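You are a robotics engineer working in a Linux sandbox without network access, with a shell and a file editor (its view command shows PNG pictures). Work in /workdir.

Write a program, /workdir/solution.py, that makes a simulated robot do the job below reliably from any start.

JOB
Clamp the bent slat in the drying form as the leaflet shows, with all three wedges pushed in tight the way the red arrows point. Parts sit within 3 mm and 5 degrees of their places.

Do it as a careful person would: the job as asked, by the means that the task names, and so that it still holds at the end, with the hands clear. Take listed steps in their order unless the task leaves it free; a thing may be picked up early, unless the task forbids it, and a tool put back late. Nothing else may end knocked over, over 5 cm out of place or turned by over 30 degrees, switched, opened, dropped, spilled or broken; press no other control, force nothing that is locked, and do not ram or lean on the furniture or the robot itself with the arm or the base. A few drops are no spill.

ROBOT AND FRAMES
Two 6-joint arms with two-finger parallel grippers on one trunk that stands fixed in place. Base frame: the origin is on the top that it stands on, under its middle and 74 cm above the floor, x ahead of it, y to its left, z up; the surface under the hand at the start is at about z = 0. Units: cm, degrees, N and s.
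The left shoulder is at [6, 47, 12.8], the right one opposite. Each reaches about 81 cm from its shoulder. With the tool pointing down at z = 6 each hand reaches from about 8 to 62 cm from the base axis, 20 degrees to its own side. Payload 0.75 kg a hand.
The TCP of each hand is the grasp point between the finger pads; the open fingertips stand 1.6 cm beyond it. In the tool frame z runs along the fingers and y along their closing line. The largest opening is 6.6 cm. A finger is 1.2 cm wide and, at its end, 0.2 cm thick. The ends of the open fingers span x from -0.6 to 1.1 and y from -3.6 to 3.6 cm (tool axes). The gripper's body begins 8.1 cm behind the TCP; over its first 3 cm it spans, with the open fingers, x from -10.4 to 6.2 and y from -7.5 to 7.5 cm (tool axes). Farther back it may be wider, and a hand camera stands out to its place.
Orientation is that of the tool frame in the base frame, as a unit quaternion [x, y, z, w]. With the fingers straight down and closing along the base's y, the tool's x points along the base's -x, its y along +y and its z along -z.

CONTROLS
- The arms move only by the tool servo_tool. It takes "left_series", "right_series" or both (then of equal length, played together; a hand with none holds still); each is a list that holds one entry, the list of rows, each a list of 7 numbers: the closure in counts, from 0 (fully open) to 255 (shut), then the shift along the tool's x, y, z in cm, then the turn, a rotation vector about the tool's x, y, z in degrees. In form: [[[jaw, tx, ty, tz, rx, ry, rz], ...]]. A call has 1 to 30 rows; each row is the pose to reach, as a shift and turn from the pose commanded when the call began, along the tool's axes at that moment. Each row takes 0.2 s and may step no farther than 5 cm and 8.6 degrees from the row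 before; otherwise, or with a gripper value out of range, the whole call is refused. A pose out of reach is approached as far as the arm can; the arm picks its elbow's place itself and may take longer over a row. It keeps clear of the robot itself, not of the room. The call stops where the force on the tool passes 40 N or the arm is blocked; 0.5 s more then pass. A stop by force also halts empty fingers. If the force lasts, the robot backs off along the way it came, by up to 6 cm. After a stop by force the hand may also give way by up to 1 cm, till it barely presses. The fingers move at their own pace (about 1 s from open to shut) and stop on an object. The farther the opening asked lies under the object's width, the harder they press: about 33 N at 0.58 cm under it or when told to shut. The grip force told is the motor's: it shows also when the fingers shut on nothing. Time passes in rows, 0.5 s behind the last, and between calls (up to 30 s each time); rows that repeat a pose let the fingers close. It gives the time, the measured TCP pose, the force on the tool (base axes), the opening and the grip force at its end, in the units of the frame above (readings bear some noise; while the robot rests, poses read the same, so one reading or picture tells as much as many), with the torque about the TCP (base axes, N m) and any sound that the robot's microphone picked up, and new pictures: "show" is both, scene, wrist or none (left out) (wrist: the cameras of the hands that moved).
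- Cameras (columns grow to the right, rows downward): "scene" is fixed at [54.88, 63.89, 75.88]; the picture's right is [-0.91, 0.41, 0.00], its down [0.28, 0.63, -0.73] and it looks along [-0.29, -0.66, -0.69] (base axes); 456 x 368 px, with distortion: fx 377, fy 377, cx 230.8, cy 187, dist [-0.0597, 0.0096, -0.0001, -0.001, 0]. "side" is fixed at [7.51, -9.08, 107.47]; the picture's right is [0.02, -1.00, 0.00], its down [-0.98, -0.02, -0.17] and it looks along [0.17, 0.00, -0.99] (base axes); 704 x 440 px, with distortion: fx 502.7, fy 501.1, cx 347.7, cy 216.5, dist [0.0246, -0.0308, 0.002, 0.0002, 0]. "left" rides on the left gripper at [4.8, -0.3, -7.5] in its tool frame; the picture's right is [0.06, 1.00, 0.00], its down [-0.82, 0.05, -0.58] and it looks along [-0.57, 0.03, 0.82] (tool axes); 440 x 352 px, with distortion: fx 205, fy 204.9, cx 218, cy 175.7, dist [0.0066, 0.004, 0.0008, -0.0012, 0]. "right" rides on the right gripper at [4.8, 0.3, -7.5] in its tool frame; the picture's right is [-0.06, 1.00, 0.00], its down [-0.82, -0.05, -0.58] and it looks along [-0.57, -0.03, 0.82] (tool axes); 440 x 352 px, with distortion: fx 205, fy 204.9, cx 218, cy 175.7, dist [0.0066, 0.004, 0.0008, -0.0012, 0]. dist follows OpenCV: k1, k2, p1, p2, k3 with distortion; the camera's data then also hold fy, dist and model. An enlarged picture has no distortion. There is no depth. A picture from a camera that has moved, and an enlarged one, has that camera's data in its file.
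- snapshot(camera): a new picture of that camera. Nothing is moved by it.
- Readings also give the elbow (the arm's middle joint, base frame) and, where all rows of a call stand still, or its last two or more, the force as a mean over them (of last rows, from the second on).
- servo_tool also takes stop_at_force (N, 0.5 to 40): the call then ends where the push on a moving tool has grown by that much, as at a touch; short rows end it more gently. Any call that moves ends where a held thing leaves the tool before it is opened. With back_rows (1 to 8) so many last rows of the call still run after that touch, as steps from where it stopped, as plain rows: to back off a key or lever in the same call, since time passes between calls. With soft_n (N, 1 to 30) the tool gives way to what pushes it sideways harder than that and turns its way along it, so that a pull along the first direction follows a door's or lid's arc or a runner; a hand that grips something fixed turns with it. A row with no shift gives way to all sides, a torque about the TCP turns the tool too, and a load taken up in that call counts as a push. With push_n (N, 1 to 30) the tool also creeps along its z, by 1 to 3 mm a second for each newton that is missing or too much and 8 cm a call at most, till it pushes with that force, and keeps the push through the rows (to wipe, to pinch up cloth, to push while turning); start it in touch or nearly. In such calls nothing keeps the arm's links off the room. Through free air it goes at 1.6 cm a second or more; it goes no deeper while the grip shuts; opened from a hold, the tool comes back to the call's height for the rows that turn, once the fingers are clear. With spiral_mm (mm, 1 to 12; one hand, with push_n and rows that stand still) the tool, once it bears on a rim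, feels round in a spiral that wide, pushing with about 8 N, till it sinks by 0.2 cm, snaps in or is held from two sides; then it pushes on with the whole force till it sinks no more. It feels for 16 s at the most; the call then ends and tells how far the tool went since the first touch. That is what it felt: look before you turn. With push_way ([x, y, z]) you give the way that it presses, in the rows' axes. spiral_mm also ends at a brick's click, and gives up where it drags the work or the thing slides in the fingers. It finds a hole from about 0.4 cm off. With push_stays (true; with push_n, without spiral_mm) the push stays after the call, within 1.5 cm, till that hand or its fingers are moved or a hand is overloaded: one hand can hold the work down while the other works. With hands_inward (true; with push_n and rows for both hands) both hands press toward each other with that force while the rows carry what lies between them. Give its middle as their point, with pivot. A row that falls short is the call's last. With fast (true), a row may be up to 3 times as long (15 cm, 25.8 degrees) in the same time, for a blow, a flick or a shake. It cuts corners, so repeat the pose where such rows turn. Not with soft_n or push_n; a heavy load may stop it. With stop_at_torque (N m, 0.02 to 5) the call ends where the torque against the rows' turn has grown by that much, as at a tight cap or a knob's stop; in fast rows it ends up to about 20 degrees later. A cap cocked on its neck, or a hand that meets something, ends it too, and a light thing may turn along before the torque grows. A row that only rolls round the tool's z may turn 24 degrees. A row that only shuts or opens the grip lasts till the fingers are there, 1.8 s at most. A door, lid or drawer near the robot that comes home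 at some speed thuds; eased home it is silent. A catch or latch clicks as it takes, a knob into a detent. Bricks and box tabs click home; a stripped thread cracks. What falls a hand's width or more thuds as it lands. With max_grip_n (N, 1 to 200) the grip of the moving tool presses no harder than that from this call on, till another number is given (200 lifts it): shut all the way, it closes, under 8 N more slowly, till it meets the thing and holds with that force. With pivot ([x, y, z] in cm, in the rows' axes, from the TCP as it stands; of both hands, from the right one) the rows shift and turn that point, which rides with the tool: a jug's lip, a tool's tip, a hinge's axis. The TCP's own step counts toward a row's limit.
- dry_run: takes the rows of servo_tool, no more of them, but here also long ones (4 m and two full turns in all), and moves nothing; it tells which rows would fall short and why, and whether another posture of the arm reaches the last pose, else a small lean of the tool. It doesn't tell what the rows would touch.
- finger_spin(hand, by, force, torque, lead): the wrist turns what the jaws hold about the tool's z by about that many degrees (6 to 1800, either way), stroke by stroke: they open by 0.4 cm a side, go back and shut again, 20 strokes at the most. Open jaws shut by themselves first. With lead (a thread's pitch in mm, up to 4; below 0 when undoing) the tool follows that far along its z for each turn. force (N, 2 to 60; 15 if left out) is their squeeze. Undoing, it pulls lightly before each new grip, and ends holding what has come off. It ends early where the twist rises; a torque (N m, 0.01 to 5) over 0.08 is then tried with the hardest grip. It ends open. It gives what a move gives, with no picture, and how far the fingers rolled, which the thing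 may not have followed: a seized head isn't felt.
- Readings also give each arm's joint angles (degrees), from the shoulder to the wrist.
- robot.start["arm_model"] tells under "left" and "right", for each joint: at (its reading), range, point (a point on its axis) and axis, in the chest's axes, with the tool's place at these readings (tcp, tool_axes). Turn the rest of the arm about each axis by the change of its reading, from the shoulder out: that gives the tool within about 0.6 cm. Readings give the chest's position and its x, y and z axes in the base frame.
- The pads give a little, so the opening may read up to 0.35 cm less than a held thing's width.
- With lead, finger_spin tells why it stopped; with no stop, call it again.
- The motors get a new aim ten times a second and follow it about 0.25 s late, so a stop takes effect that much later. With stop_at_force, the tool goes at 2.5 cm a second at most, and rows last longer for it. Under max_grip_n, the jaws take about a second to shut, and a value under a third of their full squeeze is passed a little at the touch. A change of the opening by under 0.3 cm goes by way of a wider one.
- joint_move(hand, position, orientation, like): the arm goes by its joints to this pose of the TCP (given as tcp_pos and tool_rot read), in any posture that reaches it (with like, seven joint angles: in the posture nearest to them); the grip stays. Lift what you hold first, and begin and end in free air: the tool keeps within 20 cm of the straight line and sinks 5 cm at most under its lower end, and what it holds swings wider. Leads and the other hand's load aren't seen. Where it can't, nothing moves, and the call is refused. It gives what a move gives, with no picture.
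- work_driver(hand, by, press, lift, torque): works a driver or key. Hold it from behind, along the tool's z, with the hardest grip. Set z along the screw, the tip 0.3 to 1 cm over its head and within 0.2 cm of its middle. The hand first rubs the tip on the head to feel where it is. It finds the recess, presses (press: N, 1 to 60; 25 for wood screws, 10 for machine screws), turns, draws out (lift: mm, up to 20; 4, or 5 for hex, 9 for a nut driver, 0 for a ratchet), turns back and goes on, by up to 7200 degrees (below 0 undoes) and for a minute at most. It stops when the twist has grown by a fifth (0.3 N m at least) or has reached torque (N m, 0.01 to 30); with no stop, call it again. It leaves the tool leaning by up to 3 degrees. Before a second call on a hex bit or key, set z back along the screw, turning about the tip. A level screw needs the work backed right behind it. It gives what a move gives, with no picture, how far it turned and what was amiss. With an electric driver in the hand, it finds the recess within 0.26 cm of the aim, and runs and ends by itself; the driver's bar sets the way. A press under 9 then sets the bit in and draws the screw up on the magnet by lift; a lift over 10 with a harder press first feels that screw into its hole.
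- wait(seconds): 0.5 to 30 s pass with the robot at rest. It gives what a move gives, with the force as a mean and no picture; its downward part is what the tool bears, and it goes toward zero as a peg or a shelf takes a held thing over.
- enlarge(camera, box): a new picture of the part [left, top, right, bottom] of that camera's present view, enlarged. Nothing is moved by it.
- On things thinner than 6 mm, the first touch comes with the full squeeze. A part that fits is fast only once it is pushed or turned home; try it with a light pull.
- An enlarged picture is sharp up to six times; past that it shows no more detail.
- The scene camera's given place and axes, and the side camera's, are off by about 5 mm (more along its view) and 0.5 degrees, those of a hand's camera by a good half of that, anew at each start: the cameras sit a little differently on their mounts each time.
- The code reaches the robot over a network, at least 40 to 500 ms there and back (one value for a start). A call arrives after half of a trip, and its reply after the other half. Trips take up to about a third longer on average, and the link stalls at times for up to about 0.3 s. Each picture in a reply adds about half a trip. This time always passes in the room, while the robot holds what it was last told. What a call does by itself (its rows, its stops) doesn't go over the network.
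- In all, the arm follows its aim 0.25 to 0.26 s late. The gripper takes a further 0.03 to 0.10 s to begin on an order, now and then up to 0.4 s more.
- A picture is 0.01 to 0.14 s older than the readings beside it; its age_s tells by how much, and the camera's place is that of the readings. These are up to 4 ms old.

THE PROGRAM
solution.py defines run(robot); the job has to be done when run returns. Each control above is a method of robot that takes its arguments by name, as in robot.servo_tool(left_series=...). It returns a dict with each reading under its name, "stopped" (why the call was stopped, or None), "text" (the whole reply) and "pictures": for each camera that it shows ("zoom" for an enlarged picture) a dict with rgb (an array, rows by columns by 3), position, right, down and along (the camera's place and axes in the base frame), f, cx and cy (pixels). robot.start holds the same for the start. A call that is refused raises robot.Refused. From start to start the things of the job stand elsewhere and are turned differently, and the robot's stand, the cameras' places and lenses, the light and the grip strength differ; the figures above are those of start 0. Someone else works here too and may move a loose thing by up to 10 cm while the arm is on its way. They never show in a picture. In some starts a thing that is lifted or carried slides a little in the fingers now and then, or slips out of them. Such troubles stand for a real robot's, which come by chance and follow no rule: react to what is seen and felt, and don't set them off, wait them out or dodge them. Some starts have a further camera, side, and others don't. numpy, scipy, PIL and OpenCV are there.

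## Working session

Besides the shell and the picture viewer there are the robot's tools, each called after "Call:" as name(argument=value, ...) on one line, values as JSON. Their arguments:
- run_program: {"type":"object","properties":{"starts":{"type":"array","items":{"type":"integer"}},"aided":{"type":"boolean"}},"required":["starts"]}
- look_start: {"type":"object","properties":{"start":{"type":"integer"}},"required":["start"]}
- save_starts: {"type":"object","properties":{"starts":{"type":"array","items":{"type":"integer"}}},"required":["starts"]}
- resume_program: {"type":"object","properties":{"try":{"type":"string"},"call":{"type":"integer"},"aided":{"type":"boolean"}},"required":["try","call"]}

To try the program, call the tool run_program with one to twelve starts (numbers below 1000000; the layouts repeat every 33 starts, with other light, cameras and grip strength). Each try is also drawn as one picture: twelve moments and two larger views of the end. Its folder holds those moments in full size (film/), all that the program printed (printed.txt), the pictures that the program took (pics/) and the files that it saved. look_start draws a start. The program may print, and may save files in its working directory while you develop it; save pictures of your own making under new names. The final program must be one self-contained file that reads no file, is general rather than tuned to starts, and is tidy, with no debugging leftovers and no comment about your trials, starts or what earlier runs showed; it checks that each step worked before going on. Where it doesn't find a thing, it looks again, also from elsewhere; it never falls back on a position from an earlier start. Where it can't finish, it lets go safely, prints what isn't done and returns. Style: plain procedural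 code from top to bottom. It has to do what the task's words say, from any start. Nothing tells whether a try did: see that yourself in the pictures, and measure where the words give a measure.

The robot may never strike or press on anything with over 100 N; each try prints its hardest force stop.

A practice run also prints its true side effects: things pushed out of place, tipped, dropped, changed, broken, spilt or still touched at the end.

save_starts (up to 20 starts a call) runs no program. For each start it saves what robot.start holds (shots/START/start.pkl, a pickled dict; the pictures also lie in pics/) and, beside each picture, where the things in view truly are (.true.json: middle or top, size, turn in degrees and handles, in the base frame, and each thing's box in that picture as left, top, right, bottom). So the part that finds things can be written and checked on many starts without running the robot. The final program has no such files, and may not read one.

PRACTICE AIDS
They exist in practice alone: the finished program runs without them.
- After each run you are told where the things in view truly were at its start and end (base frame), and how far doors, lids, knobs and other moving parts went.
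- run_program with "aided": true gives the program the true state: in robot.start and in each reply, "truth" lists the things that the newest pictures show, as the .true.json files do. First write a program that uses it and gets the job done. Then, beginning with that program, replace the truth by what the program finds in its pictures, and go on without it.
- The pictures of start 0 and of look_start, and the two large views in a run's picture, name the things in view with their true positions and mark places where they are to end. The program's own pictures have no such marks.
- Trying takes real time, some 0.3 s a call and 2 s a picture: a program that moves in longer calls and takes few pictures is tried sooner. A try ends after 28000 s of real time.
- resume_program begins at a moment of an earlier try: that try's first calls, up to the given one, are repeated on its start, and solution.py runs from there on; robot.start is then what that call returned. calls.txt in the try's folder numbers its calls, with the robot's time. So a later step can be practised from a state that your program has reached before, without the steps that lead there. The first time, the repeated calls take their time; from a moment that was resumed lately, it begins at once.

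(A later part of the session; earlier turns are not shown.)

```bash
cd /workdir && cat src/30_views.py src/40_finding.py
```

```text
# ---------------------------------------------------------------- pictures
# A view holds a picture's features (log brightness, red over green, green over blue) and where it was taken.
# Its drift is how far the arm, by its readings, takes the form to be from where the calibration has it.

def project(view, points):
    """Pixels of points given in the camera's frame."""
    return points[..., :2] / np.maximum(points[..., 2:], 0.3) * view["focal"] + view["centre"]


def sample(image, pixels, border=cv2.BORDER_CONSTANT):
    grid = pixels.astype(np.float32).reshape(-1, pixels.shape[-2], 2)
    parts = [cv2.remap(image, grid[k:k + 30000], None, cv2.INTER_LINEAR, borderMode=border) for k in range(0, len(grid), 30000)]
    return np.concatenate(parts).reshape(pixels.shape[:-1] + image.shape[2:])


def camera_pose(view, calibration=None):
    calibration = WORLD["calibration"] if calibration is None else calibration
    camera = view["camera"] @ twist(calibration[MOUNT[view["hand"]]])
    return inv(view["drift"]) @ correction(view["hand"], view["joints"], calibration) @ camera


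def tool_in_camera(view, calibration):
    return inv(view["camera"] @ twist(calibration[MOUNT[view["hand"]]])) @ view["tool"]


def finger_mask(view):
    """Where the hand's own fingers hide the scene."""
    mask = np.zeros(view["features"].shape[:2], np.uint8)
    half, seen_from = view["opening"] / 2, tool_in_camera(view, WORLD["calibration"])
    tip = [[x, half + y, FINGERTIP[2]] for x in (-0.12, 0.86) for y in (0, 0.15)]
    knee = [[-1.9, half + 0.45, -3.4], [-2.8, half + 2.3, -3.4], [1.9, half + 0.45, -3.4], [1.9, half + 2.3, -3.4]]
    root = [[x, half + y, z] for x, z in ((-2.8, -7.5), (2.3, -3.2), (2.3, -5.6)) for y in (0.45, 2.6)]
    for side, corners in itertools.product((1, -1), (tip + knee, knee + root)):
        pixels = project(view, apply(seen_from, np.array(corners) * [1, side, 1]))
        cv2.fillConvexPoly(mask, cv2.convexHull(np.int32(pixels)), 255)
    size = 2 * int(view["focal"][0] * 0.012 + 2) + 1
    return cv2.dilate(mask, np.ones((size, size), np.uint8))


def make_view(hand, picture, reply):
    rgb, focal = picture["rgb"], np.array([picture["f"], picture.get("fy", picture["f"])])
    matrix = np.array([[focal[0], 0, picture["cx"]], [0, focal[1], picture["cy"]], [0, 0, 1]])
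    maps = cv2.initUndistortRectifyMap(matrix, np.array(picture.get("dist", np.zeros(5)), float), None, matrix,
                                       rgb.shape[1::-1], cv2.CV_32FC1)
    rgb = cv2.remap(rgb.astype(np.float32), *maps, cv2.INTER_LINEAR, borderMode=cv2.BORDER_REPLICATE)
    log = np.log(cv2.GaussianBlur(rgb, (0, 0), 0.7) + 6)
    axes = Rotation.from_matrix(np.c_[picture["right"], picture["down"], picture["along"]]).as_matrix()
    view = {"hand": hand, "focal": focal, "centre": matrix[:2, 2], "camera": pose(axes, picture["position"]),
            "tool": read_pose(hand, reply), "joints": inverse(hand, read_pose(hand, reply)),
            "opening": reply[hand + "_grip_width"], "drift": np.eye(4),
            "features": np.dstack([log.mean(2), log[..., 0] - log[..., 1], log[..., 1] - log[..., 2]])}
    view["mask"] = finger_mask(view)
    return view


def look(hand):
    return make_view(hand, WORLD["robot"].snapshot(camera=hand)["pictures"][hand], WORLD["reply"])


def look_closely(view, points):
    """An enlarged view around points of the base frame, or None where they are out of the picture."""
    size = np.array(view["mask"].shape[::-1])
    pixels = np.clip(project(view, apply(inv(camera_pose(view)), points)), 0, size - 1)
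    half = size / 2 * np.clip((np.ptp(pixels, axis=0) / size).max() * 1.5, 0.2, 1)
    if np.ptp(pixels, axis=0).min() < 2 or half[0] > 0.42 * size[0]:
        return None
    middle = np.clip((pixels.min(0) + pixels.max(0)) / 2, half, size - half)
    box = [int(value) for value in np.r_[middle - half, middle + half]]
    picture = WORLD["robot"].enlarge(camera=view["hand"], box=box)["pictures"]["zoom"]
    return {**make_view(view["hand"], picture, WORLD["reply"]), "drift": view["drift"]}


# ---------------------------------------------------------------- fitting a shape's edges

def visible_edges(view, placed, edges, kind, others):
    """Those edges of a shape at a pose in the camera's frame that the view should show."""
    eye = inv(placed)[:3, 3]
    towards = unit(eye - edges[:, :3])
    first, second = (towards * edges[:, 6:9]).sum(1), (towards * edges[:, 9:]).sum(1)
    sharp = (edges[:, 6:9] * edges[:, 9:]).sum(1) < 0.5
    edges = edges[np.where(sharp, np.maximum(first, second) > 0.1, first * second < 0)]
    points = apply(placed, edges[:, :3])
    pixels = project(view, points)
    keep = (points[:, 2] > 2) & ((pixels > 4) & (pixels < np.array(view["mask"].shape[::-1]) - 5)).all(1)
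    if kind and keep.any():
        keep &= sample(view["mask"], pixels) == 0
        scene = [{"kind": other["kind"], "pose": inv(camera_pose(view)) @ other["pose"]} for other in others]
        for thing in [{"kind": kind, "pose": placed}] + scene:
            keep &= first_hit(thing, np.zeros(3), points) > 1 - 0.3 / norm(points, axis=1)
    return edges[keep]


def match_edges(view, placed, edges, reach):
    """Seeks across each edge, up to reach pixels, for the nearest strong step in the picture."""
    points = apply(placed, edges[:, :3])
    pixels = project(view, points)
    along = unit(project(view, apply(placed, edges[:, :3] + 0.05 * edges[:, 3:6])) - pixels)
    across = along[:, ::-1] * [1, -1]
    offsets = np.arange(-reach - 2.5, reach + 2.6, 0.5)
    line = pixels[:, None] + across[:, None] * offsets[:, None]
    profile = sum(sample(view["features"], line + along[:, None] * k, cv2.BORDER_REPLICATE) for k in (-1.5, 0, 1.5)) / 3
    step = norm(gaussian_filter1d(profile, 1.6, axis=1, order=1) * [2, 4, 4], axis=2)[:, 4:-4]
    offsets = offsets[4:-4]
    peak = (step[:, 1:-1] >= step[:, :-2]) & (step[:, 1:-1] > step[:, 2:])
    merit = peak * np.minimum(step[:, 1:-1], 0.12) * np.exp(-(offsets[1:-1] / reach) ** 2)
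    rows, best = np.arange(len(edges)), merit.argmax(1)
    before, at, after = step[rows, best], step[rows, best + 1], step[rows, best + 2]
    found = offsets[best + 1] + 0.25 * np.clip((before - after) / np.minimum(before - 2 * at + after, -1e-9), -1, 1)
    return {"points": edges[:, :3], "across": across, "at": (pixels * across).sum(1) + found,
            "trust": np.clip(at * peak[rows, best] / 0.06, 0, 1),
            "noise": np.hypot(0.45, 0.035 * view["focal"][0] / points[:, 2])}


def fit_edges(views, kind, edges, place, prior, covariance, reach, others=(), guess=None):
    """Fits numbers to the edges in the views; place(numbers, view) is the shape's pose in that camera's frame.

    The search narrows from reach (cm). Gives the numbers, their covariance, the share of the visible edges that
    were found where the fit puts them, and the number of those.
    """
    numbers, information = np.array(prior if guess is None else guess, float), inv(covariance)
    for narrowing in (1, 0.7, 0.45, 0.3, 0.15, 0, 0):
        matches = []
        for view in views:
            placed = place(numbers, view)
            shown = visible_edges(view, placed, edges, kind, others)
            if len(shown):
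                scale = view["focal"][0] / np.median(apply(placed, shown[:, :3])[:, 2])
                pixels = 2.0 + scale * max(0.08, reach * narrowing)
                matches.append((view, match_edges(view, placed, shown, round(pixels)), pixels))
        if not matches:
            return np.array(prior, float), covariance, 0.0, 0

        def misses(trial):
            return np.concatenate([(project(view, apply(place(trial, view), match["points"])) * match["across"]).sum(1)
                                   - match["at"] for view, match, _ in matches])

        trust, noise = (np.concatenate([match[key] for _, match, _ in matches]) for key in ("trust", "noise"))
        soft = np.concatenate([np.full(len(match["at"]), 0.25 * pixels) for _, match, pixels in matches])
        miss = misses(numbers)
        slope = np.array([misses(numbers + nudge) - miss for nudge in 1e-3 * np.eye(len(numbers))]).T * 1e3
        change = np.zeros(len(numbers))
        for _ in range(6):
            weight = trust / (1 + ((miss + slope @ change) / soft) ** 2) / noise ** 2 / 4
            total = slope.T @ (slope * weight[:, None]) + information
            change = -np.linalg.solve(total, slope.T @ (weight * miss) + information @ (numbers - prior))
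        numbers = numbers + change
    good = (abs(miss + slope @ change) < 1.8 * noise) & (trust > 0.3)
    return numbers, inv(total), good.mean(), int(good.sum())


# ---------------------------------------------------------------- calibration on the fingers and the form

def recalibrate(view, kind, edges, place, slack, reach, others=(), guess=None):
    """Fits the calibration, and six numbers for what it doesn't explain in this one view."""
    count = len(WORLD["calibration"])
    covariance = np.diag(np.r_[np.zeros(count), slack] ** 2)
    covariance[:count, :count] = WORLD["covariance"]
    numbers, covariance, share, found = fit_edges(
        [view], kind, edges, lambda trial, _: twist(trial[count:]) @ place(trial[:count]),
        np.r_[WORLD["calibration"], np.zeros(6)], covariance, reach, others, None if guess is None else np.r_[guess, np.zeros(6)])
    return numbers[:count], covariance[:count, :count], share, found


def calibrate_on_fingers(view):
    """The fingertips show how the camera truly sits on its hand."""
    edges = []
    for side in (1, -1):
        near, far = (np.array([x, side * (view["opening"] / 2 - 0.01), 1.526]) for x in (0.86, -0.115))
        for start, way in ((near, far - near), (far, 3 * np.array([-0.357, side * 0.098, -1])),
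                           (near + [0, side * 0.15, 0], 2.5 * np.array([0.204, side * 0.425, -1]))):
            edges += [[*(start + way * share), *unit(way), 0, 0, -1, 0, 0, 1] for share in np.linspace(0.1, 0.9, 11)]
    numbers, covariance, share, _ = recalibrate(view, None, np.array(edges), lambda trial: tool_in_camera(view, trial),
                                                [0.05, 0.05, 0.06, 0.01, 0.01, 0.01], 0.5)
    if share > 0.7:
        WORLD["calibration"], WORLD["covariance"] = numbers, covariance
        view["mask"] = finger_mask(view)
    return share > 0.7


def form_guesses(view, around, spread, turn):
    """Poses of the form that put red specks at its arrows and dark ones at its holes, the likeliest first."""
    size = np.ones((int(view["focal"][0] / 10) | 1,) * 2, np.uint8)
    red = cv2.morphologyEx(view["features"][..., 1] - view["features"][..., 2], cv2.MORPH_TOPHAT, size) / 0.5
    dark = cv2.morphologyEx(view["features"][..., 0], cv2.MORPH_BLACKHAT, size) / 0.7
    red, dark = (cv2.GaussianBlur(cv2.dilate(np.minimum(speck, 1) * (view["mask"] == 0), np.ones((5, 5))), (0, 0), 2)
                 for speck in (red, dark))
    arrows = [apply(station_frame(angle, 36.66, BOARD_TOP), [-3.1, 0, 0]) for angle in STATIONS]
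    marks = np.r_[arrows, np.c_[HOLES, np.full(3, BOARD_TOP)]]
    steps = np.arange(-spread, spread + 0.1, 0.4)
    shifts = np.array([[x, y, 0] for x in steps for y in steps]) + around[:3]
    rated, to_camera = [], inv(camera_pose(view))
    for yaw in around[3] + np.arange(-turn, turn + 0.1, 2.0):
        pixels = project(view, apply(to_camera, shifts[:, None] + marks @ rot_z(yaw).T))
        merit = sample(red, pixels[:, :3]).sum(1) + 0.6 * sample(dark, pixels[:, 3:]).sum(1)
        rated += [(merit[k], np.r_[shifts[k], yaw]) for k in np.argsort(-merit)[:40]]
    guesses = []
    for _, guess in sorted(rated, key=lambda entry: -entry[0]):
        if len(guesses) < 4 and all(norm((guess - other) * [1, 1, 1, 0.2]) > 2 for other in guesses):
            guesses.append(guess)
    return guesses


def calibrate_on_form(view, search=False):
    """Lets the form in a view improve the calibration; tells whether it was recognised."""
    guesses = [None]
    if search:
        around, spread, turn = (WORLD["calibration"][:4], 6, 10) if WORLD["form_found"] else ([30, -5, 0, 0], 24, 50)
        guesses = [np.r_[guess, WORLD["calibration"][4:]] for guess in form_guesses(view, np.array(around), spread, turn)]
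    others = WORLD["things"]
    fits = [recalibrate(view, "form", SHAPES["form"]["edges"], lambda trial: inv(camera_pose(view, trial)) @ form_pose(trial),
                        [0.04, 0.04, 0.04, 0.1, 0.1, 0.1], 1.5 if search else 0.35, others, guess) for guess in guesses]
    numbers, covariance, share, found = max(fits, key=lambda fit: fit[2] * fit[3] ** 0.5)
    recognised = share > 0.66 and found > (110 if search else 40)
    if recognised:
        WORLD.update(calibration=numbers, covariance=covariance, form_found=True)
    return recognised


def look_from(hand, tool):
    """A view from a pose, or None where the arm can't go there."""
    if joint_margin(hand, tool) < 0 or clearance(hand, tool, FULL_OPENING) < 2:
        return None
    try:
        travel(hand, tool)
    except Trouble as trouble:
        print("a look is taken from another place than meant:", trouble)
    return look(hand)


def calibrate(hand):
    """Finds the form with this hand's camera and looks at it from several sides; gives the views."""
    side = np.sign(SHOULDER[hand][1])
    views, fingers_seen, good = [], False, 0
    for x, y in ((24, 10), (18, 12), (30, 16), (24, 2), (14, 18)):
        view = look_from(hand, pose(pointing_down(0), (x, side * y - 4, 28)))
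        if view:
            views.append(view)
            fingers_seen = fingers_seen or calibrate_on_fingers(view)
            if calibrate_on_form(view, search=True):
                break
    else:
        raise Trouble(f"the {hand} camera doesn't find the form")
    for x, y, z, yaw, tilt in ((-5, 6, 20, 75, 0), (-6, 3, 17, -35, 0), (-12, 8, 18, 20, -15), (-6, 14, 23, 90, -20),
                               (-7, 10, 22, 0, -5), (-8, 13, 19, 45, -25)):
        view = good < 3 and look_from(hand, form_pose() @ pose(pointing_down(-side * yaw, tilt), (x, side * y, z)))
        if view:
            views.append(view)
            fingers_seen = fingers_seen or calibrate_on_fingers(view)
            good += calibrate_on_form(view) or calibrate_on_form(view, search=True)
    if good < 2:
        raise Trouble(f"the {hand} arm can't be calibrated on the form")
    return views


# ---------------------------------------------------------------- finding the parts
# Each material's looks against the table: share, then mean and spread of brightness, saturation and redness.

COLOURS = {
    "table": [(0.88, 0.01, 0, 0, 0.12, 0.04, 0.02), (0.07, -0.25, -0.25, -0.01, 0.7, 0.13, 0.03),
              (0.05, -0.5, 0.05, 0, 0.4, 0.07, 0.03)],
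    "form": [(0.6, 0.28, -0.09, -0.06, 0.19, 0.04, 0.02), (0.25, 0.51, -0.1, -0.11, 0.24, 0.09, 0.03),
             (0.15, -0.52, 0.19, -0.06, 0.5, 0.19, 0.13)],
    "wedge": [(0.37, -0.3, 0.57, 0.23, 0.35, 0.13, 0.045), (0.35, 0.23, 0.33, 0.21, 0.15, 0.09, 0.035),
< truncated lines 266-269 >
..., 0.17, 0.06),
             (0.24, -0.47, 0.67, -0.2, 0.28, 0.12, 0.07)],
    "block": [(0.52, 0.49, -0.23, -0.07, 0.14, 0.1, 0.05), (0.18, -0.64, 0.36, -0.14, 0.2, 0.09, 0.03),
              (0.17, -0.28, 0.15, -0.11, 0.18, 0.08, 0.025), (0.13, 0.15, -0.07, -0.07, 0.17, 0.07, 0.03)],
    "stand": [(0.6, 0.55, 0.06, -0.15, 0.16, 0.09, 0.04), (0.34, -0.07, 0.2, -0.15, 0.25, 0.09, 0.05),
              (0.06, -0.84, 0.61, -0.25, 0.25, 0.15, 0.1)],
}
BANDS = ("slat", "block")
NEEDED = {"stand": 1, "slat": 1, "block": 1, "wedge": 3, "dog": 3}

# The ways in which a part can rest: its axes, how usual that is, and by how many degrees its tilt is open.
RESTS = {
    "stand": [(np.eye(3), 1, 0.3)],
    "slat": [(np.eye(3), 1, 0.3), (rot_y(90), 0.8, 2), (rot_y(-90), 0.8, 5)],
    "block": [(np.eye(3), 1, 0.3), (rot_y(90), 0.8, 2), (rot_y(-90), 0.8, 5)],
    "wedge": [(np.eye(3), 1, 0.3), (rot_y(-5.7) @ rot_x(90), 0.85, 1), (rot_y(-90), 0.8, 1)],
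    "dog": [(np.eye(3), 1, 0.3), (rot_y(90), 1, 1.5), (rot_y(180), 0.85, 0.3), (rot_y(35), 0.88, 8),
            (rot_y(62), 0.88, 8), (rot_y(118), 0.8, 8)],
}
ANCHORS = {
    "stand": [[x, 0, 0] for x in (-6, -3, 0, 3, 6)],
    "slat": np.c_[arc(30.6, 30.6, 24, 12), np.zeros(13)],
    "block": np.c_[arc(32.2, 32.2, 24, 12), np.zeros(13)],
    "wedge": [[x, 0, 0] for x in (-2, -0.7, 0.7, 2)],
    "dog": [[0, 0, z] for z in (-2.4, -0.8, 0.8, 2.4)],
}


def pixel_rays(view, step):
    """The camera's place, and rays of unit depth through the middles of squares of pixels."""
    rows, columns = (np.arange(size // step) * step + (step - 1) / 2 for size in view["mask"].shape)
    flat = (np.dstack(np.meshgrid(columns, rows)) - view["centre"]) / view["focal"]
    camera = camera_pose(view)
    return camera[:3, 3], np.dstack([flat, np.ones(flat.shape[:2])]) @ camera[:3, :3].T


def depth_map(view, things, step):
    """Depth of the given things for each square of pixels; zero where the fingers hide the scene."""
    eye, rays = pixel_rays(view, step)
    depth = np.min([first_hit(thing, eye, rays.reshape(-1, 3)) for thing in things], axis=0).reshape(rays.shape[:2])
    return np.where(view["mask"][step // 2::step, step // 2::step][:len(depth), :depth.shape[1]] > 0, 0, np.minimum(depth, 500))


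def fixtures():
    return [thing for thing in obstacles() if thing["kind"] in ("form", "leaflet")]


def against_table(view):
    """Features less those of the table nearby, which takes out the light's colour and its fall-off."""
    eye, rays = pixel_rays(view, 8)
    spots = eye - rays * eye[2] / np.minimum(rays[..., 2:], -1e-3)
    table = (depth_map(view, fixtures(), 8) == 500) & (abs(spots[..., :2] - [28, 0]) < [32, 58]).all(2)
    coarse = view["features"][4::8, 4::8][:len(rays), :rays.shape[1]]
    samples = WORLD["table_colours"][view["hand"]]
    if table.mean() > 0.15 or not samples:
        samples.append(np.median(coarse[table], axis=0))
    usual = np.median(samples, axis=0)
    weight = np.float32(table * np.exp(-norm((coarse - usual) / [1.0, 0.09, 0.09], axis=2) ** 2))[..., None]
    sums = cv2.GaussianBlur(np.dstack([coarse * weight, weight]), (0, 0), view["focal"][0] / 50)
    local = np.float32((sums[..., :3] + 0.003 * usual) / (sums[..., 3:] + 0.003))
    return view["features"] - cv2.resize(local, view["mask"].shape[::-1])


def likeness(view):
    """For each kind of part, how much each pixel looks like it (from -1 to 1), and the fixtures' depth."""
    if "likeness" not in view:
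        light, red, yellow = np.moveaxis(against_table(view), 2, 0)
        colour = (light, red + yellow, red - yellow)
        density = {name: sum(share / np.prod(numbers[3:]) * np.exp(-0.5 * sum(
            ((channel - mean) / spread) ** 2 for channel, mean, spread in zip(colour, numbers[:3], numbers[3:])))
            for share, *numbers in swatches).astype(np.float32) for name, swatches in COLOURS.items()}
        form, view["depth"] = (cv2.resize(np.float32(depth_map(view, things, 3)), light.shape[::-1], interpolation=cv2.INTER_NEAREST)
                               for things in (fixtures()[:1], fixtures()))
        behind = np.where(form < 500, density["form"], density["table"]) + np.where(view["depth"] < form, 60, 0.5)
        parts = sum(density[kind] for kind in NEEDED)
        rivals = {kind: behind + 0.15 * (parts - density[kind]) for kind in NEEDED}
        view["likeness"] = {kind: np.float32((density[kind] - rivals[kind]) / (density[kind] + rivals[kind] + 2))
                            for kind in NEEDED}
    return view["likeness"]


def evidence(views, kind, known, around, radius):
    """Per view: the camera, and a picture of likeness and free depth from which the known parts are taken out."""
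    layers = []
    for view in views:
        to_camera = inv(camera_pose(view))
        spot = apply(to_camera, around)
        slant = (np.array(view["mask"].shape[::-1]) / 2 + 10) / view["focal"]
        if (abs(spot[:2]) - slant * spot[2] < radius * np.hypot(1, slant)).all():
            layer = np.dstack([likeness(view)[kind], view["depth"]])
            for thing in known:
                blank_out(layer, view, to_camera, thing)
            layers.append((view, to_camera, layer))
    return layers


def blank_out(layer, view, to_camera, thing):
    for outline, bottom, top in SHAPES[thing["kind"]]["solids"]:
        pieces = [outline[[k, k + 1, -k - 2, -k - 1]] for k in range(len(outline) // 2 - 1)]
        for piece in pieces if thing["kind"] in BANDS else [outline]:
            points = apply(to_camera @ thing["pose"], [[*corner, z] for corner in piece for z in (bottom, top)])
            if points[:, 2].min() > 1:
                hull = cv2.convexHull(np.int32(np.round(project(view, points))))
                cv2.fillConvexPoly(layer, hull, (-0.3, 500))
                cv2.polylines(layer, [hull], True, (-0.3, 500), 3)


def rate_poses(layers, kind, poses, thinning=1):
    """For each pose, the likeness summed over the part's outline in all views, and the area seen."""
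    skin = SHAPES[kind]["skin"][::thinning].astype(np.float32)
    merit, area = np.zeros(len(poses)), np.zeros(len(poses))
    for view, to_camera, layer in layers:
        placed = np.float32(to_camera @ poses)
        axes = placed[:, :3, :3].transpose(0, 2, 1)
        points = skin[:, :3] @ axes + placed[:, None, :3, 3]
        facing = np.maximum(-np.einsum("nmk,nmk->nm", skin[:, 3:6] @ axes, points), 0) / norm(points, axis=2)
        found = sample(layer, project(view, points))
        weight = facing * skin[:, 6] * thinning * (found[..., 1] > points[..., 2] - 0.5) * (points[..., 2] > 2)
        merit, area = merit + (weight * found[..., 0]).sum(1), area + weight.sum(1)
    return merit, area


def support_height(points):
    x, y, _ = np.moveaxis(apply(inv(form_pose()), points), -1, 0)
    former = (np.hypot(x - ARC_CENTRE, y) < 29.7) & (abs(y) < 13.3) & (x < 8)
    return WORLD["calibration"][2] + np.where(former, 6.0, np.where((abs(x) < 8.6) & (abs(y) < 17.6), BOARD_TOP, 0))


def set_down(kind, poses):
    """The poses, lowered or raised till the part rests on the table or the form."""
    edges = SHAPES[kind]["edges"]
    points = edges[::len(edges) // 120 + 1, :3] @ poses[:, :3, :3].transpose(0, 2, 1) + poses[:, None, :3, 3]
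    poses = poses.copy()
    poses[:, 2, 3] += (support_height(points) - points[..., 2]).max(1)
    return poses


def likely_spots(layers, around, radius, count):
    """Places over which the views agree best that there is something of the right colour."""
    xs, ys = (np.arange(max(middle - radius, low), min(middle + radius, high), 0.6)
              for middle, low, high in zip(around, (-8, -72), (70, 60)))
    grid = np.dstack([*np.meshgrid(xs, ys), np.zeros((len(ys), len(xs)))])
    grid[..., 2] = support_height(grid)
    merit = []
    for height in (1.2, 2.6, 4.4):
        total, seen = 0, 0.7
        for view, to_camera, layer in layers:
            points = apply(to_camera, grid + [0, 0, height])
            found = sample(layer, project(view, points))
            visible = (found[..., 1] > points[..., 2]) & (points[..., 2] > 2)
            total, seen = total + visible * found[..., 0], seen + visible
        merit.append(total / seen)
    merit = np.tensordot([1, 0.5, 0.3], np.maximum(np.minimum.accumulate(merit) + 0.3, 0), 1)
    merit = cv2.GaussianBlur(merit, (0, 0), 1.2) - 1.3 * cv2.GaussianBlur(merit, (0, 0), 6)
    spots = []
    while len(spots) < count and merit.max() > 0.05:
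        spots.append(grid.reshape(-1, 3)[merit.argmax()])
        merit[norm(grid - spots[-1], axis=2) < 3.5] = 0
    return spots


def along_arc(angle):
    """Slides a slat or block along its own curve."""
    return shift(31.4, 0, 0) @ pose(rot_z(angle)) @ shift(-31.4, 0, 0)


def best_rest(layers, kind, spot):
    """The resting pose near a spot that explains the views best."""
    random, results = np.random.default_rng(0), []
    for axes, usual, loose in RESTS[kind]:
        turns = [rot_z(yaw) @ axes for yaw in range(0, 360, 12 if kind in BANDS else 20)]
        poses = set_down(kind, np.array([pose(turn, spot - turn @ anchor) for turn in turns for anchor in ANCHORS[kind]]))
        merit, _ = rate_poses(layers, kind, poses, 3)
        if results and merit.max() < 0.25 * max(result[0] for result in results):
            continue
        poses = poses[np.argsort(-merit)[:8]]
        for size in (0.9, 0.6, 0.35, 0.2):
            steps = random.normal(size=(56, 5)) * size * ([0.5, 0.5, 3, 0, 6 * (usual == 1)] if kind in BANDS else
                                                          [1, 1, 15, 2 * loose * (loose > 3), 0])
            tried = [shift(x, y, 0) @ pose(rot_z(yaw) @ parent[:3, :3] @ rot_y(tilt), parent[:3, 3]) @ along_arc(slide)
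                     for (x, y, yaw, tilt, slide), parent in zip(steps, itertools.cycle(poses))]
            poses = set_down(kind, np.r_[poses, tried])
            merit, area = rate_poses(layers, kind, poses)
            order = np.argsort(-merit)[:5]
            poses = poses[order]
        results.append((merit[order[0]] * usual, area[order[0]], poses[0], loose))
    merit, area, found, loose = max(results, key=lambda result: result[0])
    return {"kind": kind, "pose": found, "loose": loose, "merit": merit, "area": area}


def measure(views, thing, spread, reach):
    """A thing's pose fitted to its edges, and the share of them found; spread is by the base's axes."""
    start = thing["pose"]

    def moved(numbers):
        return pose(rot_vec(numbers[3:]) @ start[:3, :3], start[:3, 3] + numbers[:3])

    cameras = {id(view): inv(camera_pose(view)) for view in views}
    others = [other for other in obstacles([thing]) if other["kind"] != thing["kind"] or
              norm(other["pose"][:3, 3] - start[:3, 3]) > 2]
    numbers, _, share, found = fit_edges(views, thing["kind"], SHAPES[thing["kind"]]["edges"],
                                         lambda trial, view: cameras[id(view)] @ moved(trial), np.zeros(6),
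                                         np.diag(np.square(spread)), reach, others)
    return moved(numbers), share * min(1, found / 20)


def examine(views, kind, spot, known):
    """The part of a kind that best fits the views at a spot, either way round, with a trust from 0 to 1."""
    size = np.ptp(SHAPES[kind]["edges"][:, :3], axis=0).max()
    layers = evidence(views, kind, known, spot, size)
    thing = best_rest(layers, kind, spot)
    clarity = thing["merit"] / (thing["area"] + 0.4 * size ** 1.5)
    if clarity < 0.1:
        return {**thing, "trust": 0}
    nearest = sorted((view for view, _, _ in layers), key=lambda view: norm(view["camera"][:3, 3] - spot))[:5]
    starts = [thing["pose"]]
    if kind == "wedge" or kind == "dog" and abs(thing["pose"][2, 2]) < 0.2:
        starts.append(pose(rot_z(180) @ thing["pose"][:3, :3], thing["pose"][:3, 3]))
    if kind in BANDS and thing["pose"][2, 2] > 0.9:
        starts += [thing["pose"] @ along_arc(angle) for angle in (-1.6, 1.6)]
    if kind == "dog" and abs(thing["pose"][2, 2]) > 0.99:
        starts.append(thing["pose"] @ pose(rot_y(180)))
    fits = [measure(nearest, {"kind": kind, "pose": start}, [0.4, 0.4, 0.1, thing["loose"], thing["loose"], 5], 0.5)
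            for start in starts]
    merits, _ = rate_poses(layers, kind, np.array([fit[0] for fit in fits]))
    found, share = fits[np.argmax([fit[1] + merit / thing["merit"] + 0.04 * fit[0][2, 2] for fit, merit in zip(fits, merits)])]
    return {"kind": kind, "pose": found, "loose": thing["loose"], "trust": clarity ** 0.5 * share}


def search(views, kind, count, around=(30, -5, 0), radius=75, known=()):
    """Up to count parts of a kind that the views show within a radius, the surest first."""
    known, found = [thing for thing in known if thing["kind"] in NEEDED], []
    layers = evidence(views, kind, known, around, radius)
    for spot in likely_spots(layers, around, radius, 2 * count + 4) if layers else ():
        if all(distance_to(thing, spot[None] + [0, 0, 1.2])[0] > 1.5 for thing in found if thing["trust"] > 0.4):
            thing = examine(views, kind, spot, known + [other for other in found if other["trust"] > 0.4])
            twins = [other for other in found if norm(other["pose"][:3, 3] - thing["pose"][:3, 3]) < 2.2]
            if thing["trust"] > max([0.15] + [twin["trust"] for twin in twins]):
                found = [other for other in found if not any(other is twin for twin in twins)] + [thing]
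        if sum(thing["trust"] > 0.55 for thing in found) >= count:
            break
    return sorted(found, key=lambda thing: -thing["trust"])[:count]


def find_leaflet(views):
    """The leaflet's easel behind the form: where the sheet's pale rim stands out most."""
    skin = SHAPES["leaflet"]["skin"]
    inner, outer = skin[skin[:, 6] > 0, :3], skin[skin[:, 6] < 0, :3]
    pale = [np.dstack([cv2.GaussianBlur(view["features"] @ np.float32([1, -1, -1]), (0, 0), 1.5),
                       np.float32(view["mask"] == 0)]) for view in views]
    best = np.array([17, 0, 0])
    for spans, steps in (((12, 20, 15), (1.0, 1.3, 3)), ((1, 2, 3), (0.25, 0.4, 0.75))):
        tried = best + np.array(list(itertools.product(*(np.arange(-span, span + 0.01, step) for span, step in zip(spans, steps)))))
        poses = np.array([form_pose() @ pose(rot_z(yaw) @ rot_x(90), (x, y, 0)) for x, y, yaw in tried])
        merit = np.zeros(len(poses))
        for view, image in zip(views, pale):
            placed = np.float32(inv(camera_pose(view)) @ poses)
            a, b = (sample(image, project(view, np.float32(rim) @ placed[:, :3, :3].transpose(0, 2, 1) + placed[:, None, :3, 3]))
                    for rim in (inner, outer))
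            merit += (np.clip(a[..., 0] - b[..., 0], -0.3, 0.6) * (a[..., 1] * b[..., 1] > 0.99)).sum(1)
        best = tried[merit.argmax()]
    return {"kind": "leaflet", "pose": poses[merit.argmax()]}
```

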